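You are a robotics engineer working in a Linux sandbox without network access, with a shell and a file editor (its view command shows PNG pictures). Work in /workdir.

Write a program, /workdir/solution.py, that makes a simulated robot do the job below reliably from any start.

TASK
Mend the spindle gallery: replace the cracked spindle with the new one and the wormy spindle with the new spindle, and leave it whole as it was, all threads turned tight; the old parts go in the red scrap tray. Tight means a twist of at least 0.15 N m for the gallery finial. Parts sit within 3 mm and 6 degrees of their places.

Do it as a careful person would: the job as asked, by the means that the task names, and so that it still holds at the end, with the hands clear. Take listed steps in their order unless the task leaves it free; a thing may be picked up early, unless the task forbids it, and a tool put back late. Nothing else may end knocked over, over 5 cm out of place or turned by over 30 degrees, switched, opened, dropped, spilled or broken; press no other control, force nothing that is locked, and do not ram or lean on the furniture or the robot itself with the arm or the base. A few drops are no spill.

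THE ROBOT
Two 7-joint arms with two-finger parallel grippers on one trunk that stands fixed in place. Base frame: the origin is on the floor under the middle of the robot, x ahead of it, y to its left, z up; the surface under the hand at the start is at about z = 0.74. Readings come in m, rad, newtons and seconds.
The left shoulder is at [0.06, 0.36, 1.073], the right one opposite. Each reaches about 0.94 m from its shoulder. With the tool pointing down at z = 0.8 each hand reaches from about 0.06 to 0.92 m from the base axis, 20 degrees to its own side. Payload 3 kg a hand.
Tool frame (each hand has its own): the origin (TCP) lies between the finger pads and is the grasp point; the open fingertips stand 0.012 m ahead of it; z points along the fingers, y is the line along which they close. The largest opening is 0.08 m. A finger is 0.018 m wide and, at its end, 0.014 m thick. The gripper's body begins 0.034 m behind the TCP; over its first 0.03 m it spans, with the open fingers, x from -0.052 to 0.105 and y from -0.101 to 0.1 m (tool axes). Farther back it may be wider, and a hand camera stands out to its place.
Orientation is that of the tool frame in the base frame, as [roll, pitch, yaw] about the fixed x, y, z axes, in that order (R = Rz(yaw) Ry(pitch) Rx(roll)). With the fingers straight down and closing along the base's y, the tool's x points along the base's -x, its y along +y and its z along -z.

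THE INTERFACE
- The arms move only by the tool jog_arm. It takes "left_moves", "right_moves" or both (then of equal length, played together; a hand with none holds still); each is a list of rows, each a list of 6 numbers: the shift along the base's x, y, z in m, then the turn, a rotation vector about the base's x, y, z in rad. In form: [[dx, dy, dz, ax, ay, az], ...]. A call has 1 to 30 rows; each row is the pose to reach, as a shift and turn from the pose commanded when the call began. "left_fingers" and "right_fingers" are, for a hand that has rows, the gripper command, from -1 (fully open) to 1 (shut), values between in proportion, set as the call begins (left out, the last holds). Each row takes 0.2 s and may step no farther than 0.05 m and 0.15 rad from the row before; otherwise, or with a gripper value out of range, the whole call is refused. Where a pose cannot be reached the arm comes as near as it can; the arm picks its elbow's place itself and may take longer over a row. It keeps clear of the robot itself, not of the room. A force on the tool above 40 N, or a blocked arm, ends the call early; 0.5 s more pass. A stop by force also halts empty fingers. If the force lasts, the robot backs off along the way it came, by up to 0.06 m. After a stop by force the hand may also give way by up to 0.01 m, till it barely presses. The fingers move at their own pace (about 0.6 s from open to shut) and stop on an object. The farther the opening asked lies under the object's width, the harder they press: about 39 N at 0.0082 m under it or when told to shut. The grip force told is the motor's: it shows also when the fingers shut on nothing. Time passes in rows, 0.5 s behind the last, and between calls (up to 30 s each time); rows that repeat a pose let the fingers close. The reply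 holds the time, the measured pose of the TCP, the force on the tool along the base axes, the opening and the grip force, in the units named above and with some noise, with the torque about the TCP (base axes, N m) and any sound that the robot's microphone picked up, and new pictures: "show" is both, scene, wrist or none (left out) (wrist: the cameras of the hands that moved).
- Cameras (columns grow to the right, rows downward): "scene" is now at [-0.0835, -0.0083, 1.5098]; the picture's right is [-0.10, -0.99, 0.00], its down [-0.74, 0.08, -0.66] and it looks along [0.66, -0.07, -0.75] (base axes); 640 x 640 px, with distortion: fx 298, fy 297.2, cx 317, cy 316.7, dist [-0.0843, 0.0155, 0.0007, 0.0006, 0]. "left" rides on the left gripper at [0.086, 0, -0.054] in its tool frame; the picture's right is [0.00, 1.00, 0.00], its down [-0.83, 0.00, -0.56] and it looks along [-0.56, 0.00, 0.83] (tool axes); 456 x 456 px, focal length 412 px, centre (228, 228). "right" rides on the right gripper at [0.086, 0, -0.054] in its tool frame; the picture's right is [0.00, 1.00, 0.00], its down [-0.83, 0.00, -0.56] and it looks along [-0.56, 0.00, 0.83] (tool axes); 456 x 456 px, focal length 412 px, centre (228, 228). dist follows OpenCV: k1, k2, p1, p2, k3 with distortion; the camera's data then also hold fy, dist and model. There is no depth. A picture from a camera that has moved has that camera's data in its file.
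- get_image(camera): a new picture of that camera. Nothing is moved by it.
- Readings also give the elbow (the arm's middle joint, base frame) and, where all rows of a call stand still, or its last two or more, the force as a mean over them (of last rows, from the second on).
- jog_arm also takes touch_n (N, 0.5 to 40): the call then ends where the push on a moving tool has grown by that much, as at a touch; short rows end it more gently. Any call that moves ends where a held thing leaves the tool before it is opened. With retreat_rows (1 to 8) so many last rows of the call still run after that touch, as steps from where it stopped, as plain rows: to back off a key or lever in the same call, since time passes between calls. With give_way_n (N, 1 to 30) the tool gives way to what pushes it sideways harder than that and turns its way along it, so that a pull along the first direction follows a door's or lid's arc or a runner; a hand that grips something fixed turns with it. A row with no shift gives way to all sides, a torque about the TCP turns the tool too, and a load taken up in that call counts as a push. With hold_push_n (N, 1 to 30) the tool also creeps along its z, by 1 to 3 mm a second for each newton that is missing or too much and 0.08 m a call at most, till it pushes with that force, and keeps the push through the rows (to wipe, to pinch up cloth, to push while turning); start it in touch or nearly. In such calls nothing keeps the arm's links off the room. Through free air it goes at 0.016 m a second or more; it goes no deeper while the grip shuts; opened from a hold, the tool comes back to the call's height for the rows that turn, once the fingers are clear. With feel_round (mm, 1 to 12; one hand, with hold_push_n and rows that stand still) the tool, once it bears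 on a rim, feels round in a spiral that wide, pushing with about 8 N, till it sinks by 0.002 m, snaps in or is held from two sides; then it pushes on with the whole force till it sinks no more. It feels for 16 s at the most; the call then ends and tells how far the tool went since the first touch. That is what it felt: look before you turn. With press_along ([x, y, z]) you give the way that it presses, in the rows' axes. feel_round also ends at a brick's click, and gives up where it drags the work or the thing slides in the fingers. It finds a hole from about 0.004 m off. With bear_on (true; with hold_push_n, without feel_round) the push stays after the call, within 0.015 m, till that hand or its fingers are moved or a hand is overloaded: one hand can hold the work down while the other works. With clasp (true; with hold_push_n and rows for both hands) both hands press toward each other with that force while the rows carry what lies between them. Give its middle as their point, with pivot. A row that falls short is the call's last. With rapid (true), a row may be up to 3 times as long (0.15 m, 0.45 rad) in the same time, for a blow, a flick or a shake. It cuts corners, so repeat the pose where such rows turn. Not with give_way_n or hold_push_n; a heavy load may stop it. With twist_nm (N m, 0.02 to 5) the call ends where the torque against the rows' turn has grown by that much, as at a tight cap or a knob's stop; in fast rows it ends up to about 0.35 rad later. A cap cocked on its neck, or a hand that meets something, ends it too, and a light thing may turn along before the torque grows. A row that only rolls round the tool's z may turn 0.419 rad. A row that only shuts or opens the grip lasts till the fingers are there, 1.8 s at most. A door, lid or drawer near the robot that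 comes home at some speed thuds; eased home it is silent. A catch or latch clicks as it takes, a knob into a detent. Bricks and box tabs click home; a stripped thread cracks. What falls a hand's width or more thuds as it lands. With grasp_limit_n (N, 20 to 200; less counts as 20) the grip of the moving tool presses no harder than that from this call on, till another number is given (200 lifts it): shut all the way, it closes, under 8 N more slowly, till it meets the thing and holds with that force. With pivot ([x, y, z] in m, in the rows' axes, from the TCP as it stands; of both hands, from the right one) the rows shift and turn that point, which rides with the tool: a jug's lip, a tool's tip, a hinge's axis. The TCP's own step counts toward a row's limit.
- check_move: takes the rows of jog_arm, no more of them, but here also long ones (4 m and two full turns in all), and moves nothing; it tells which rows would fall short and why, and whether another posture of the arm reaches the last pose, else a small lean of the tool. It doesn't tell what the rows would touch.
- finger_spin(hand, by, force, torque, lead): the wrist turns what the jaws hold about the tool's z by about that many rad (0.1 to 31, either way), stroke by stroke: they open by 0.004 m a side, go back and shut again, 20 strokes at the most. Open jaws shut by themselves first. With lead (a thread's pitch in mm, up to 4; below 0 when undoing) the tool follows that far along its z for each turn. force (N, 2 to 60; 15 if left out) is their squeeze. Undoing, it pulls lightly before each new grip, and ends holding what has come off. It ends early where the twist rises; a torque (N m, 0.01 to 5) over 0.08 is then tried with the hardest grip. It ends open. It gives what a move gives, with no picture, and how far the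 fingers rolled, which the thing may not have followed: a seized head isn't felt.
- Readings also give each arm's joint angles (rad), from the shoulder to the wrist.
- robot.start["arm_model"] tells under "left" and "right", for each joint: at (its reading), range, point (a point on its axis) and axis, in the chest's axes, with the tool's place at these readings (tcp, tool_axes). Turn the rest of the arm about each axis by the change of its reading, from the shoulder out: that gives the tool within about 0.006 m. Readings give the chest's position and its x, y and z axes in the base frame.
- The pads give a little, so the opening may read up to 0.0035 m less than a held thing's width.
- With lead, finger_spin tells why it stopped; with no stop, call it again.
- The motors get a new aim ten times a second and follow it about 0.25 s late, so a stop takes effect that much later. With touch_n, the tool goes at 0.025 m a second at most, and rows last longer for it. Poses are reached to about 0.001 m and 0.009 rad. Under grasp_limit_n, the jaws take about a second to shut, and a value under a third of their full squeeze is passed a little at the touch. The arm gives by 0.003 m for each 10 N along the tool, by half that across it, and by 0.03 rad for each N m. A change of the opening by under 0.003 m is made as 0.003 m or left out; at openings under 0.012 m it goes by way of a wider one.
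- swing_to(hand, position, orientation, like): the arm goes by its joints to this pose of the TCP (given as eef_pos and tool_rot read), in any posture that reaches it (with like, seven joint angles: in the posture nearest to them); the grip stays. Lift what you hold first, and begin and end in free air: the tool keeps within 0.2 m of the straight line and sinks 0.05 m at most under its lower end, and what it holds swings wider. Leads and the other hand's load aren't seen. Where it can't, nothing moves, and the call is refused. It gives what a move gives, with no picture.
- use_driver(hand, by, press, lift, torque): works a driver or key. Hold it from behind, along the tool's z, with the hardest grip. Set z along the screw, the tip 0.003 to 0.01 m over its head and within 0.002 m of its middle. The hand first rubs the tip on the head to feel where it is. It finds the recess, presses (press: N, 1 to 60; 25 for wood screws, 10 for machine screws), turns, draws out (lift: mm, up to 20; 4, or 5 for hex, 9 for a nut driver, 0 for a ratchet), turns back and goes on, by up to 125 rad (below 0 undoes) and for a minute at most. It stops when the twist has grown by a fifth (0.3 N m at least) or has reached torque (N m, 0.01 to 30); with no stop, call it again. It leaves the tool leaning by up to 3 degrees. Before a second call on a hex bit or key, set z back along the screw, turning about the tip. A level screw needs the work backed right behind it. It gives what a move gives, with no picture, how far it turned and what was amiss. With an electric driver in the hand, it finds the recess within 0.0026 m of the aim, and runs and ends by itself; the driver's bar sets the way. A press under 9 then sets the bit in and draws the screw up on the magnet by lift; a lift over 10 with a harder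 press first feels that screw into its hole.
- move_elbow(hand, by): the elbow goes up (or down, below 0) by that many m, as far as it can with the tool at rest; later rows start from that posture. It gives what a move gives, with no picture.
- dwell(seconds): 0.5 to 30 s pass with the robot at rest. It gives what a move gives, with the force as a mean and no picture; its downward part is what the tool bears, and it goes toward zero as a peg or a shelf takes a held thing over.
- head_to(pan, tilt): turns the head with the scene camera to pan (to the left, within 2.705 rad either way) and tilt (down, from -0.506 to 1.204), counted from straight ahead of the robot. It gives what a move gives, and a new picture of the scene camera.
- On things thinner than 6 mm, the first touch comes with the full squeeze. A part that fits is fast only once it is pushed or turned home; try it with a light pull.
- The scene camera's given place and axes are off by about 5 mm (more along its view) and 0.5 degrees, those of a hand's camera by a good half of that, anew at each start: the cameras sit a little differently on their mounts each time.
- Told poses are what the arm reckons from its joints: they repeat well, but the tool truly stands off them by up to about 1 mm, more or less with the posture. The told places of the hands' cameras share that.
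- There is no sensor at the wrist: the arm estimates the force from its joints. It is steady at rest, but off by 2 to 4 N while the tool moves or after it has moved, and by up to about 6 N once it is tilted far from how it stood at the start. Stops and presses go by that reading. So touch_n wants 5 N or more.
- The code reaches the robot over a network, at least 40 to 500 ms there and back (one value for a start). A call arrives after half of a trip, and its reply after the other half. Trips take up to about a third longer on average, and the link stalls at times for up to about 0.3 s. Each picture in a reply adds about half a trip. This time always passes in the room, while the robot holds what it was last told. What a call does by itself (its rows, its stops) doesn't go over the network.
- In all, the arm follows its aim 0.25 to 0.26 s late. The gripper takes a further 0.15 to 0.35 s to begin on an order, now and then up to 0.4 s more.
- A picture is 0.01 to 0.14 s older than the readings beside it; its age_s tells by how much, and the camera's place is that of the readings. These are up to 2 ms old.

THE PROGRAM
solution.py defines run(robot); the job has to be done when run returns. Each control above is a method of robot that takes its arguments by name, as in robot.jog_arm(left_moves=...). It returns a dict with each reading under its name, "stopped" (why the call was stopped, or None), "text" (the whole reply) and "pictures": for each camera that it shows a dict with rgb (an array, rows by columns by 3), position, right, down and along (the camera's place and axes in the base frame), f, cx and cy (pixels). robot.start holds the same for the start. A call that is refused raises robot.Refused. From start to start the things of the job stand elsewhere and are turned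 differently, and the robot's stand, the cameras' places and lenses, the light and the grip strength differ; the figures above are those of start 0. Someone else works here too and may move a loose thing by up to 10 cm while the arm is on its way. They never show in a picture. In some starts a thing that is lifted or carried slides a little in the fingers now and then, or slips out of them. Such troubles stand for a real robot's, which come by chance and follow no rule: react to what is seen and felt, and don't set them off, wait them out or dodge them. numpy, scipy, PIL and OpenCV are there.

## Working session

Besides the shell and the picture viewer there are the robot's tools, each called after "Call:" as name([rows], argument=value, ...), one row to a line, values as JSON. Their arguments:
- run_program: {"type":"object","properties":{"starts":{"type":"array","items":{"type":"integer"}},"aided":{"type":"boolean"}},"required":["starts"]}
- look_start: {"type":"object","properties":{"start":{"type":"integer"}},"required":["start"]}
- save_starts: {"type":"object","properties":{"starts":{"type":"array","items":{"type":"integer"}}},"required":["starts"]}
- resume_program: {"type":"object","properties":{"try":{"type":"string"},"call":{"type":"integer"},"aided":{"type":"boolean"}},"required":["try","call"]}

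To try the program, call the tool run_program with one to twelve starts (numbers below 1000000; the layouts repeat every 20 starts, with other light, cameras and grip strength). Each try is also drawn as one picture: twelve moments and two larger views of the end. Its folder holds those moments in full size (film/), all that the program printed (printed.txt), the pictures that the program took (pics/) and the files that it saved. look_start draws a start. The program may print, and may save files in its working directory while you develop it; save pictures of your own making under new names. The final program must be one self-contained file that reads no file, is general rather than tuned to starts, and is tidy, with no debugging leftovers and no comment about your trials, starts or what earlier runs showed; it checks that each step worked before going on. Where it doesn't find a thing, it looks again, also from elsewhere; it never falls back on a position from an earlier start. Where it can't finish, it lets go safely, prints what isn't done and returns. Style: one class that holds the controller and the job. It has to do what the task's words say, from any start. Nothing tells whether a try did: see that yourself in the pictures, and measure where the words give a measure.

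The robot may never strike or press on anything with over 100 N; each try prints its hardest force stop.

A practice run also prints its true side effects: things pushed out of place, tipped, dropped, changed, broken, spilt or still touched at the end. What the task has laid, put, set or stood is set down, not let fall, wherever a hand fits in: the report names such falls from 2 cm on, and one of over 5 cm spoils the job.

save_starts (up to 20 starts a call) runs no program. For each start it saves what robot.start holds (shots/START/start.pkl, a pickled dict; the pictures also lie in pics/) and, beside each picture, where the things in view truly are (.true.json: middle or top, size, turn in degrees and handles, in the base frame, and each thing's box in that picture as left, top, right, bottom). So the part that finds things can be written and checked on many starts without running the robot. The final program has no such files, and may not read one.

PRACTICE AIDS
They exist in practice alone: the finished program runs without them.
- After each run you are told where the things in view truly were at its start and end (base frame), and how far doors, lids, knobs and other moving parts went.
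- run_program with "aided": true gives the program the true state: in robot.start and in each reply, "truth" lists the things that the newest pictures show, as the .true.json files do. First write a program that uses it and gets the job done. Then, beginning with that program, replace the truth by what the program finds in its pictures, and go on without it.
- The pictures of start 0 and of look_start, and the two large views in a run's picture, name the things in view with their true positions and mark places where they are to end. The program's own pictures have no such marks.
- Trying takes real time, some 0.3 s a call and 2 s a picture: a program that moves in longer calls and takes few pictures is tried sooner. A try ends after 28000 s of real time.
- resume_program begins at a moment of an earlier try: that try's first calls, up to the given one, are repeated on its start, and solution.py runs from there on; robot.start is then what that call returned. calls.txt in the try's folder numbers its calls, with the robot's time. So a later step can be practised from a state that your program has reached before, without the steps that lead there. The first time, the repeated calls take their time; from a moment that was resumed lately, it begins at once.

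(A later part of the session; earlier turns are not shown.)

```bash
cd /workdir && ls && wc -l src/*.py && cat src/a_vision.py
```

```text
dev
pics
runs
shots
solution.py
src
start0
  495 src/a_vision.py
 1105 src/b_job.py
 1600 total
"""Mends the spindle gallery: swaps its cracked and its wormy spindle for the new ones.

One hand unscrews the finial and holds the top rail aside while the other changes the spindles.
Things are found by their colour and outline, and measured by fitting their shapes to the edges
in the pictures. Shapes are given in mm; everything else is in m and rad.
"""
import itertools
from contextlib import suppress
from types import SimpleNamespace as NS

import cv2
import numpy as np
from scipy.ndimage import gaussian_filter1d
from scipy.spatial.transform import Rotation

MM = 0.001
X, Y, UP = np.eye(3)


# ---------------------------------------------------------------- poses

def turn(vector):
    return Rotation.from_rotvec(vector).as_matrix()


def pose(p=(0, 0, 0), R=None):
    T = np.eye(4)
    T[:3, 3] = p
    if R is not None:
        T[:3, :3] = R
    return T


def nudge(T, d):
    """T shifted by d[:3] and turned by d[3:], both in its own axes."""
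    return T @ pose(d[:3], turn(d[3:]))


def place(T, points):
    return np.asarray(points, float) @ T[:3, :3].T + T[:3, 3]


def inverse(T):
    return pose(-T[:3, :3].T @ T[:3, 3], T[:3, :3].T)


def raised(T, height):
    return pose(UP * height) @ T


def apart(A, B):
    return float(np.linalg.norm(A[:3, 3] - B[:3, 3]))


def heading(T):
    return float(np.arctan2(T[1, 0], T[0, 0]))


def tilt(T):
    return float(np.arccos(np.clip(T[2, 2], -1, 1)))


def unit(v):
    return v / np.maximum(np.linalg.norm(v, axis=-1, keepdims=True), 1e-12)


def lattice(span, step, axes=(X, Y)):
    """Shifts on a square grid that reaches span along each of the axes, both ways."""
    line = np.arange(-round(span / step), round(span / step) + 1) * step
    return np.array(list(itertools.product(line, repeat=len(axes)))) @ np.array(axes)


def turned(T, angles, axis=UP):
    """Copies of pose T, turned on the spot by each of the angles."""
    return [pose(T[:3, 3], turn(axis * angle) @ T[:3, :3]) for angle in angles]


# ---------------------------------------------------------------- shapes

def box(size, z, at=(0, 0)):
    low = np.array([at[0] - size[0] / 2, at[1] - size[1] / 2, z[0]]) * MM
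    high = np.array([at[0] + size[0] / 2, at[1] + size[1] / 2, z[1]]) * MM
    return NS(kind='box', low=low, high=high)


def lathe(profile, at=(0, 0), lift=0):
    """A turned solid; the profile lists (height, radius) from the bottom up."""
    z, r = np.array(profile, float).T * MM
    z, at = z + lift * MM, np.array(at) * MM
    return NS(kind='lathe', z=z, r=r, at=at, low=np.r_[at - r.max(), z[0]], high=np.r_[at + r.max(), z[-1]])


def bore(radius, z, at=(0, 0)):
    return NS(kind='bore', r=radius * MM, z=z * MM, at=np.array(at) * MM)


def thing(tint, shapes, trim=(), screens=()):
    """shapes have the tint; trim has edges to go by but another colour; screens only hide edges."""
    return NS(tint=tint, shapes=[*shapes, *trim], tinted=len(shapes),
              solids=[s for s in (*shapes, *trim, *screens) if s.kind != 'bore'])


def hidden(solids, points, eye, skin=0.15 * MM):
    """Which points have one of the solids between them and the eye."""
    way = eye - points
    way[np.abs(way) < 1e-9] = 1e-9
    out = np.zeros(len(points), bool)
    for s in solids:
        a, b = (s.low + skin - points) / way, (s.high - skin - points) / way
        enter = np.maximum(np.minimum(a, b).max(1), 0)
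        leave = np.minimum(np.maximum(a, b).min(1), 1)
        hit = np.flatnonzero((enter < leave) & ~out)
        if s.kind == 'lathe' and len(hit):
            t = np.linspace(enter[hit], leave[hit], 40, axis=1)
            q = points[hit, None] + t[..., None] * way[hit, None]
            radius = np.linalg.norm(q[..., :2] - s.at, axis=2)
            hit = hit[(radius < np.interp(q[..., 2], s.z, s.r) - skin).any(1)]
        out[hit] = True
    return out


def ring(at, radius, z, gap):
    angle = np.linspace(0, 2 * np.pi, int(np.clip(2 * np.pi * radius / gap, 12, 64)), endpoint=False)
    out = np.c_[np.cos(angle), np.sin(angle), 0 * angle]
    return np.r_[at, z] + radius * out, np.cross(UP, out), out


def outline(s, eye, gap):
    """Yields (points, tangents, outward directions, is-silhouette) for the edges of a shape."""
    if s.kind == 'bore':
        points, tangents, out = ring(s.at, s.r, s.z, gap / 2)
        if eye[2] > s.z:
            yield points, tangents, -out, np.ones(len(points), bool)
    elif s.kind == 'box':
        axes = np.eye(3)
        for k, i, j in ((0, 1, 2), (1, 2, 0), (2, 0, 1)):
            count = max(2, int((s.high[k] - s.low[k]) / gap / 2))
            along = np.linspace(s.low[k], s.high[k], count + 2)[1:-1]
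            for (si, ci), (sj, cj) in itertools.product(((-1, s.low[i]), (1, s.high[i])),
                                                        ((-1, s.low[j]), (1, s.high[j]))):
                faces = int(si * (eye[i] - ci) > 0) + int(sj * (eye[j] - cj) > 0)
                if faces:
                    yield (np.outer(along, axes[k]) + ci * axes[i] + cj * axes[j], np.tile(axes[k], (count, 1)),
                           np.tile(si * axes[i] + sj * axes[j], (count, 1)), np.full(count, faces == 1))
    else:
        z, r = np.r_[s.z[0], s.z, s.z[-1]], np.r_[0, s.r, 0]
        slope = unit(np.c_[np.diff(r), np.diff(z)])
        e = eye[:2] - s.at
        far, bearing = np.linalg.norm(e) + 1e-9, np.arctan2(e[1], e[0])
        for i, (dr, dz) in enumerate(slope):
            if i:
                points, tangents, out = ring(s.at, r[i], z[i], gap)
                normals = [b * out - a * UP for a, b in slope[i - 1:i + 1]]
                faces = sum(((n * (eye - points)).sum(1) > 0).astype(int) for n in normals)
                bend = slope[i - 1, 0] * dz - slope[i - 1, 1] * dr
                keep = ((faces == 1) & (bend > 0)) | ((faces == 2) & (bend > 0.6))
                yield points[keep], tangents[keep], (normals[0] + normals[1])[keep], faces[keep] == 1
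            cosine = (r[i] + (eye[2] - z[i]) * dr / dz) / far if dz > 0.1 else 1.0
            count = round((z[i + 1] - z[i]) / gap)
            if abs(cosine) < 1 and count:
                share = (np.arange(count) + 0.5) / count
                for angle in (bearing + np.arccos(cosine), bearing - np.arccos(cosine)):
                    out = np.array([np.cos(angle), np.sin(angle), 0])
                    step = (r[i + 1] - r[i]) * out + (z[i + 1] - z[i]) * UP
                    yield (np.r_[s.at, z[i]] + r[i] * out + np.outer(share, step), np.tile(unit(step), (count, 1)),
                           np.tile(dz * out - dr * UP, (count, 1)), np.ones(count, bool))


# ---------------------------------------------------------------- the things of the job

SPINDLE_PROFILE = [(-11.2, 2.75), (-9.3, 4.5), (0, 4.5), (0, 9.45), (7.8, 9.45), (10.4, 6.1), (15.2, 8.1),
                   (19.8, 6.1), (32.1, 10.45), (41.6, 10.5), (65.8, 5.85), (71.2, 8.15), (76, 6), (79.3, 9.5),
                   (87.6, 9.5), (87.6, 4.05), (96.2, 4.05), (98.5, 2.1)]
FINIAL_PROFILE = [(0, 13.1), (10.3, 13.1), (13.2, 7.5), (17.5, 9.3), (25, 7.1), (30, 0.2)]
POST_PROFILE = [(44, 11), (48.6, 7.85), (62.2, 12.2), (84, 7.85), (90.6, 11)]

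# Places in the gallery's own axes: x across it, away from the robot, y along it, z up from its underside.
SLOTS = (-102, -52, 52, 102)
POSTS = (-152, 0, 152)
TABLE_Z, SLOT_Z, RAIL_Z, FINIAL_Z = -12, 22, 117, 124
STAND_HOLES, STAND_Z = (-30, 30), 24

BOARD = [box((90, 389), (TABLE_Z, 0))] + [box((14, 33), (0, 16.5), (x, y)) for x in (-30, 30) for y in (-168, 168)]
FRAME = [box((44, 340), (0, SLOT_Z))] + [
    part for y in POSTS
    for part in (box((25.2, 25.2), (22, 44), (0, y)), lathe(POST_PROFILE, (0, y)), box((25, 25), (90.6, 109.8), (0, y)))]
STUD = lathe([(109.8, 2.9), (129, 2.9), (130, 2)])
PINS = [lathe([(109.8, 4), (120, 4), (122.5, 2.2)], (0, y)) for y in POSTS if y]


def rail_shapes(z):
    """The rail's bar and its holes, with its middle at that height."""
    return [box((34, 340), (z - 7, z + 7))], [bore(5, z + 7, (0, y)) for y in SLOTS + POSTS if y]


def gallery(slots=SLOTS, rail=True, finial=True):
    """The gallery with spindles in these slots, and with or without its rail and finial."""
    spindles = [lathe(SPINDLE_PROFILE, (0, y), SLOT_Z) for y in slots]
    holes = [bore(4.9, SLOT_Z, (0, y)) for y in SLOTS if y not in slots]
    if not rail:
        return thing('teal', FRAME, [STUD, *PINS, *holes, *spindles], BOARD)
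    bar, rail_holes = rail_shapes(RAIL_Z)
    top = lathe(FINIAL_PROFILE, lift=FINIAL_Z) if finial else STUD
    return thing('teal', FRAME + bar, [top, *rail_holes], BOARD + spindles)


def stand(holes=STAND_HOLES):
    """The stand with spindles in these holes."""
    return thing('wood', [box((50, 120), (0, STAND_Z))] + [lathe(SPINDLE_PROFILE, (0, y), STAND_Z) for y in holes],
                 [bore(4.9, STAND_Z, (0, y)) for y in STAND_HOLES if y not in holes])


SPINDLE = thing('wood', [lathe(SPINDLE_PROFILE)])
FINIAL = thing('gold', [lathe(FINIAL_PROFILE)])
RAIL = thing('teal', *rail_shapes(0))
TRAY = thing('red', [box((135, 190), (0, 35))])
TRAY_FLOOR = 4
TRAY_WALLS = [box((135, 190), (0, TRAY_FLOOR))] + [
    wall for k in (-1, 1) for wall in (box((3, 190), (0, 35), (66 * k, 0)), box((135, 3), (0, 35), (0, 93.5 * k)))]


# ---------------------------------------------------------------- pictures

def ramp(value, low, high):
    return np.clip((value - low) / (high - low), 0, 1)


def make_view(picture, mount=np.zeros(6), covers=()):
    """A picture with its camera's pose and its colour maps; covers are (solids, pose) that block the sight."""
    told = pose(picture['position'], Rotation.from_matrix(
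        np.c_[picture['right'], picture['down'], picture['along']]).as_matrix())
    rgb = cv2.GaussianBlur(np.asarray(picture['rgb'], np.float32), (0, 0), 0.6)
    level = np.log(cv2.GaussianBlur(rgb, (0, 0), 0.7) + 8)
    hue = level[..., :2] - level[..., 1:]
    hue -= np.median(np.vstack([hue[np.abs(hue).max(2) < 0.15], np.zeros((1, 2), np.float32)]), 0)
    reddish, yellowish = hue[..., 0], hue[..., 1]
    red, gold = ramp(reddish - yellowish, 0.2, 0.5), ramp(yellowish, 0.4, 0.6) * ramp(reddish, -0.2, 0.0)
    tints = dict(teal=ramp(-reddish, 0.1, 0.4), red=red, gold=gold,
                 wood=ramp(yellowish, 0.07, 0.18) * ramp(reddish, -0.15, 0.0) * (1 - red) * (1 - gold),
                 plain=1 - ramp(np.abs(hue).max(2), 0.1, 0.2))
    return NS(rgb=rgb, tints=tints, told=told, eye=nudge(told, mount), covers=list(covers),
              focal=np.array([picture['f'], picture.get('fy', picture['f'])]),
              centre=np.array([picture['cx'], picture['cy']]), dist=picture.get('dist'))


def tinted(view, tint):
    """The view with one of its colour maps in place of the picture, which leaves few edges to mistake."""
    return NS(**{**vars(view), 'rgb': np.dstack([view.tints[tint] * 200] * 3).astype(np.float32)})


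def project(view, points, eye=None):
    q = place(inverse(view.eye if eye is None else eye), points)
    depth = np.maximum(q[..., 2], 1e-4)
    x, y = np.clip(q[..., 0] / depth, -2, 2), np.clip(q[..., 1] / depth, -2, 2)
    if view.dist is not None:
        k1, k2, p1, p2, k3 = view.dist
        r2 = x * x + y * y
        gain = 1 + r2 * (k1 + r2 * (k2 + r2 * k3))
        x, y = (x * gain + 2 * p1 * x * y + p2 * (r2 + 2 * x * x), y * gain + 2 * p2 * x * y + p1 * (r2 + 2 * y * y))
    return np.stack([x, y], -1) * view.focal + view.centre


def in_frame(view, pixels, margin=0):
    rows, columns = view.rgb.shape[:2]
    u, v = pixels[..., 0], pixels[..., 1]
    return (u >= margin) & (v >= margin) & (u <= columns - 1 - margin) & (v <= rows - 1 - margin)


def sample(image, pixels):
    flat = np.asarray(pixels, np.float32).reshape(-1, 2)
    padded = np.zeros((len(flat) // 1000 + 1, 1000, 2), np.float32)
    padded.reshape(-1, 2)[:len(flat)] = flat
    values = cv2.remap(image, padded, None, cv2.INTER_LINEAR, borderMode=cv2.BORDER_REPLICATE)
    return values.reshape(-1, *image.shape[2:])[:len(flat)].reshape(*pixels.shape[:-1], *image.shape[2:])


def behind(view, points, things, skin=0.15 * MM):
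    """Which points lie behind one of the things, which are (solids, pose)."""
    out = np.zeros(len(points), bool)
    for solids, T in things:
        out |= hidden(solids, place(inverse(T), points), place(inverse(T), view.eye[:3, 3]), skin)
    return out


def in_sight(view, points):
    return in_frame(view, project(view, points), 3) & ~behind(view, points, view.covers)


def covered(view, things):
    """The view, with these things blocking the sight as well."""
    return NS(**{**vars(view), 'covers': view.covers + list(things)})


def pixel_size(view, T):
    return max(apart(view.eye, T), 0.1) / view.focal[0]


def trace(view, what, T, spacing=3.0):
    """The visible edge points of a thing at pose T, with their pixels and outward normals there."""
    eye = place(inverse(T), view.eye[:3, 3])
    parts = [(*edge, np.full(len(edge[0]), i < what.tinted)) for i, s in enumerate(what.shapes)
             for edge in outline(s, eye, spacing * pixel_size(view, T))]
    points, tangents, outward, silhouette, coloured = (np.concatenate(c) for c in zip(*parts))
    keep = np.flatnonzero(in_sight(view, place(T, points)))
    keep = keep[~hidden(what.solids, points[keep], eye)]
    points = points[keep]
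    pixels = project(view, place(T, points))
    along = unit(project(view, place(T, points + 1e-4 * tangents[keep])) - pixels)
    normals = np.c_[along[:, 1], -along[:, 0]]
    out = project(view, place(T, points + 1e-4 * outward[keep])) - pixels
    normals *= np.where((normals * out).sum(1) < 0, -1, 1)[:, None]
    return NS(points=points, pixels=pixels, normals=normals, silhouette=silhouette[keep], tinted=coloured[keep])


def contrast(view, what, T, shifts, inset):
    """For each shift of pose T: how far the thing's tint lies just inside its outline and not just outside."""
    marks = trace(view, what, T, 5.0)
    rim = np.flatnonzero(marks.silhouette & marks.tinted)
    if len(rim) < 8:
        return np.zeros(len(shifts))
    rim = rim[np.linspace(0, len(rim) - 1, min(len(rim), 70)).astype(int)]
    pixels = project(view, place(T, marks.points[rim]) + shifts[:, None])
    out = max(1.5, inset / pixel_size(view, T)) * marks.normals[rim]
    tint = view.tints[what.tint]
    return ((sample(tint, pixels - out) - sample(tint, pixels + out)) * in_frame(view, pixels)).mean(1)


def search(views, what, poses, shifts, inset, count=1):
    """The best few of all poses with all shifts, by contrast, no two at the same place and turned alike."""
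    scores = np.array([sum(contrast(view, what, T, shifts, inset) for view in views) for T in poses])
    found = []
    for _ in range(count):
        i, j = np.unravel_index(scores.argmax(), scores.shape)
        found.append(pose(shifts[j]) @ poses[i])
        alike = [np.trace(T[:3, :3].T @ poses[i][:3, :3]) > 2.5 for T in poses]
        scores[np.ix_(alike, np.linalg.norm(shifts - shifts[j], axis=1) < 4 * inset)] = -np.inf
    return found


def find_edges(view, marks, reach):
    """For each mark, how far along its normal the clearest edge within reach lies, and how sure that is."""
    steps = np.arange(-reach - 2, reach + 2.01, 0.5)
    along = marks.normals[:, ::-1] * [-1, 1]
    lines = marks.pixels[:, None] + steps[None, :, None] * marks.normals[:, None]
    colours = sum(sample(view.rgb, lines + k * along[:, None]) for k in (-1, 0, 1)) / 3
    slope = np.linalg.norm(gaussian_filter1d(colours, 1.4, axis=1, order=1, mode='nearest'), axis=2) * 2
    clarity = slope / (np.linalg.norm(colours, axis=2).mean(1, keepdims=True) + 40)
    peak = (slope >= np.roll(slope, 1, 1)) & (slope > np.roll(slope, -1, 1)) & (np.abs(steps) <= reach)
    merit = peak * clarity / (clarity + 0.04) * np.exp(-0.5 * (steps / reach) ** 2)
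    best = np.clip(merit.argmax(1), 1, len(steps) - 2)
    rows = np.arange(len(best))
    a, b, c = (slope[rows, best + k] for k in (-1, 0, 1))
    offset = steps[best] + 0.5 * np.clip((a - c) / np.minimum(2 * (a - 2 * b + c), -1e-6), -0.5, 0.5)
    return offset, peak[rows, best] * ramp(clarity[rows, best], 0.008, 0.038)


def fit(views, what, T, spread, reach=6, axes=None, mount=None):
    """Refines pose T so that the thing's edges lie on those in the pictures, up to reach pixels away.

    spread is how far the pose may be off, along and about its own axes or those of the pose axes. With
    a mount, the camera's offset from its told place is refined too. support is the share of the outline
    that was found.
    """
    axes = T if axes is None else axes
    rest = inverse(axes) @ T
    spread, x = np.maximum(spread, 1e-6), np.zeros(6)
    if mount is not None:
        spread, x = np.r_[spread, [3 * MM] * 3, [0.006] * 3], np.r_[x, mount]
    for reach in np.geomspace(reach, 2, 4 + int(reach / 2)).round():
        found = []
        for view in views:
            if mount is not None:
                view.eye = nudge(view.told, x[6:])
            marks = trace(view, what, nudge(axes, x[:6]) @ rest)
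            if marks.silhouette.sum() >= 6:
                offset, sure = find_edges(view, marks, reach)
                found.append((view, marks, marks.pixels + offset[:, None] * marks.normals, sure))
        if not found:
            return NS(T=T, support=0.0, contrast=0.0, mount=mount)

        def misses(x):
            at = nudge(axes, x[:6]) @ rest
            return np.concatenate([
                ((project(v, place(at, m.points), None if mount is None else nudge(v.told, x[6:])) - seen)
                 * m.normals).sum(1) for v, m, seen, _ in found])

        sure, miss = np.concatenate([f[3] for f in found]), misses(x)
        J = np.stack([(misses(x + 1e-5 * e) - miss) / 1e-5 for e in np.eye(len(x))], 1) * spread
        step = np.zeros(len(x))
        for scale in np.geomspace(reach / 2, max(0.6, reach / 6), 6):
            weight = sure / (1 + ((miss + J @ step) / scale) ** 2) ** 2 / 4
            step = -np.linalg.solve(J.T @ (J * weight[:, None]) + np.eye(len(x)), J.T @ (weight * miss) + x / spread)
        x = x + step * spread
    good = (np.abs(miss + J @ step) < 1.0) & (sure > 0.3)
    T = nudge(axes, x[:6]) @ rest
    return NS(T=T, support=float(good[np.concatenate([f[1].silhouette for f in found])].mean()), mount=x[6:],
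              contrast=float(np.mean([contrast(f[0], what, T, np.zeros((1, 3)), 1.5 * MM) for f in found])))


def gaps(points, obstacles):
    """How far each point is from the nearest of the obstacles, which are (solids, pose)."""
    gap = np.full(len(points), np.inf)
    for solids, T in obstacles:
        local = place(inverse(T), points)
        for s in solids:
            x, y, z = (local - np.clip(local, s.low, s.high)).T
            if s.kind == 'lathe':
                x, y = np.maximum(np.hypot(*(local[:, :2] - s.at).T) - s.r.max(), 0), 0
            gap = np.minimum(gap, np.sqrt(x * x + y * y + z * z))
    return gap


def locate(view, what, guess, span, angles=(0,), spread=(5 * MM, 5 * MM, 0, 0, 0, 0.05), avoid=()):
    """The best fit of a thing that stands level within span of the guess, turned by one of the angles."""
    step = np.clip(span / 30, 3 * MM, 8 * MM)
    shifts = lattice(span, step)
    shifts = shifts[gaps(guess[:3, 3] + shifts, avoid) > 0.02]
    pitch = abs(angles[1] - angles[0]) if len(angles) > 1 else 0.0
    fits = []
    for T in search([view], what, turned(guess, angles), shifts, 4 * MM, count=3):
        finer = turned(T, np.unique(np.linspace(-0.6, 0.6, 7) * pitch))
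        T, = search([view], what, finer, lattice(1.5 * step, step / 4), 2 * MM)
        fits.append(fit([view], what, T, spread, reach=np.clip(3 * MM / pixel_size(view, T), 2, 6)))
    return max(fits, key=lambda f: f.support * f.contrast)


def strays(views, tint, points, alike):
    """The points that show the tint in two views and lack it in none. Known things alike in tint do not count."""
    def shows(view, points):
        pixels = project(view, points)
        return in_frame(view, pixels) & (sample(view.tints[tint], pixels) > 0.5)

    points = points[sum(shows(view, points) for view in views) >= 2]
    for view in views:
        lacking = np.flatnonzero(~shows(view, points))
        points = np.delete(points, lacking[in_sight(view, points[lacking])], 0)
    votes = sum(shows(view, points) & in_sight(view, points)
                & ~behind(view, points + 0.3 * unit(points - view.eye[:3, 3]), alike, -2 * MM) for view in views)
    return points[votes >= 2]


def rods(points, length, radius):
    """Yields the middle and direction of straight runs among the points, the fullest first."""
    dice = np.random.default_rng(0)
    while len(points) >= 8:
        a, b = points[dice.integers(len(points), size=(2, 300))]
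        off = points - (a + b)[:, None] / 2
        along = (off * unit(b - a)[:, None]).sum(2)
        near = (np.abs(along) < length / 2) & ((off ** 2).sum(2) - along ** 2 < radius ** 2)
        best = near[near.sum(1).argmax()]
        if best.sum() < 8:
            return
        run, points = points[best], points[~best]
        yield run.mean(0), np.linalg.svd(run - run.mean(0), full_matrices=False)[2][0]


def lying(way):
    """The rotation that points z that way and keeps y level, with x pointing downward."""
    return turn(UP * np.arctan2(way[1], way[0])) @ turn(Y * np.arccos(np.clip(way[2], -1, 1)))


def find_fallen(views, what, points):
    """Fits of a thing that lies any way among these points, the best first."""
    body = what.solids[0]
    size, middle = body.high - body.low, (body.high + body.low) / 2
    maps, spread, fits = [tinted(view, what.tint) for view in views], np.repeat([5 * MM, 0.15], 3), []
    for centre, way in itertools.islice(rods(points, size.max(), 0.6 * np.median(size)), 4):
        along = lattice(size.max() / 2, size.max() / 40, [way])
        shifts = (along[:, None] + lattice(0.3 * np.median(size), 3 * MM, lying(way).T[:2])).reshape(-1, 3)
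        if what is RAIL:
            turns = [[lying(way) @ turn(UP * roll) @ np.array([Y, UP, X]).T] for roll in np.arange(6) * np.pi / 6]
        elif what is SPINDLE:
            turns = [[lying(way)], [lying(-way)]]
        else:
            turns = [[turn(UP * yaw) @ turn(Y * tip) for yaw in np.arange(12 if tip else 1) * np.pi / 6]
                     for tip in (0.0, 0.8, 1.5, 2.0)]
            shifts = lattice(6 * MM, 2 * MM, np.eye(3))
        for choice in turns:
            T, = search(views, what, [pose(centre - R @ middle, R) for R in choice], shifts, 2.5 * MM)
            T = fit(maps, what, T, spread, 8, T @ pose(middle)).T
            fits.append(fit(views, what, T, spread / 2, 4, T @ pose(middle)))
    return sorted(fits, key=lambda f: -f.support * f.contrast)


def blemishes(view, T):
    """Of the side of a spindle that faces the camera: the share that is dark, and the longest dark mark."""
    eye = place(inverse(T), view.eye[:3, 3])
    z, angle = np.meshgrid(np.arange(22, 64, 0.5) * MM, np.arctan2(eye[1], eye[0]) + np.linspace(-0.9, 0.9, 33),
                           indexing='ij')
    radius = np.interp(z, SPINDLE.shapes[0].z, SPINDLE.shapes[0].r)
    points = np.stack([radius * np.cos(angle), radius * np.sin(angle), z], -1)
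    skin = sample(view.rgb, project(view, place(T, points))).sum(2)
    dark = skin < 0.62 * cv2.morphologyEx(skin, cv2.MORPH_CLOSE, np.ones((15, 15), np.uint8))
    stats = cv2.connectedComponentsWithStats(dark.astype(np.uint8))[2]
    return NS(share=float(dark.mean()), length=stats[1:, cv2.CC_STAT_HEIGHT].max(initial=0) * 0.5 * MM)
```

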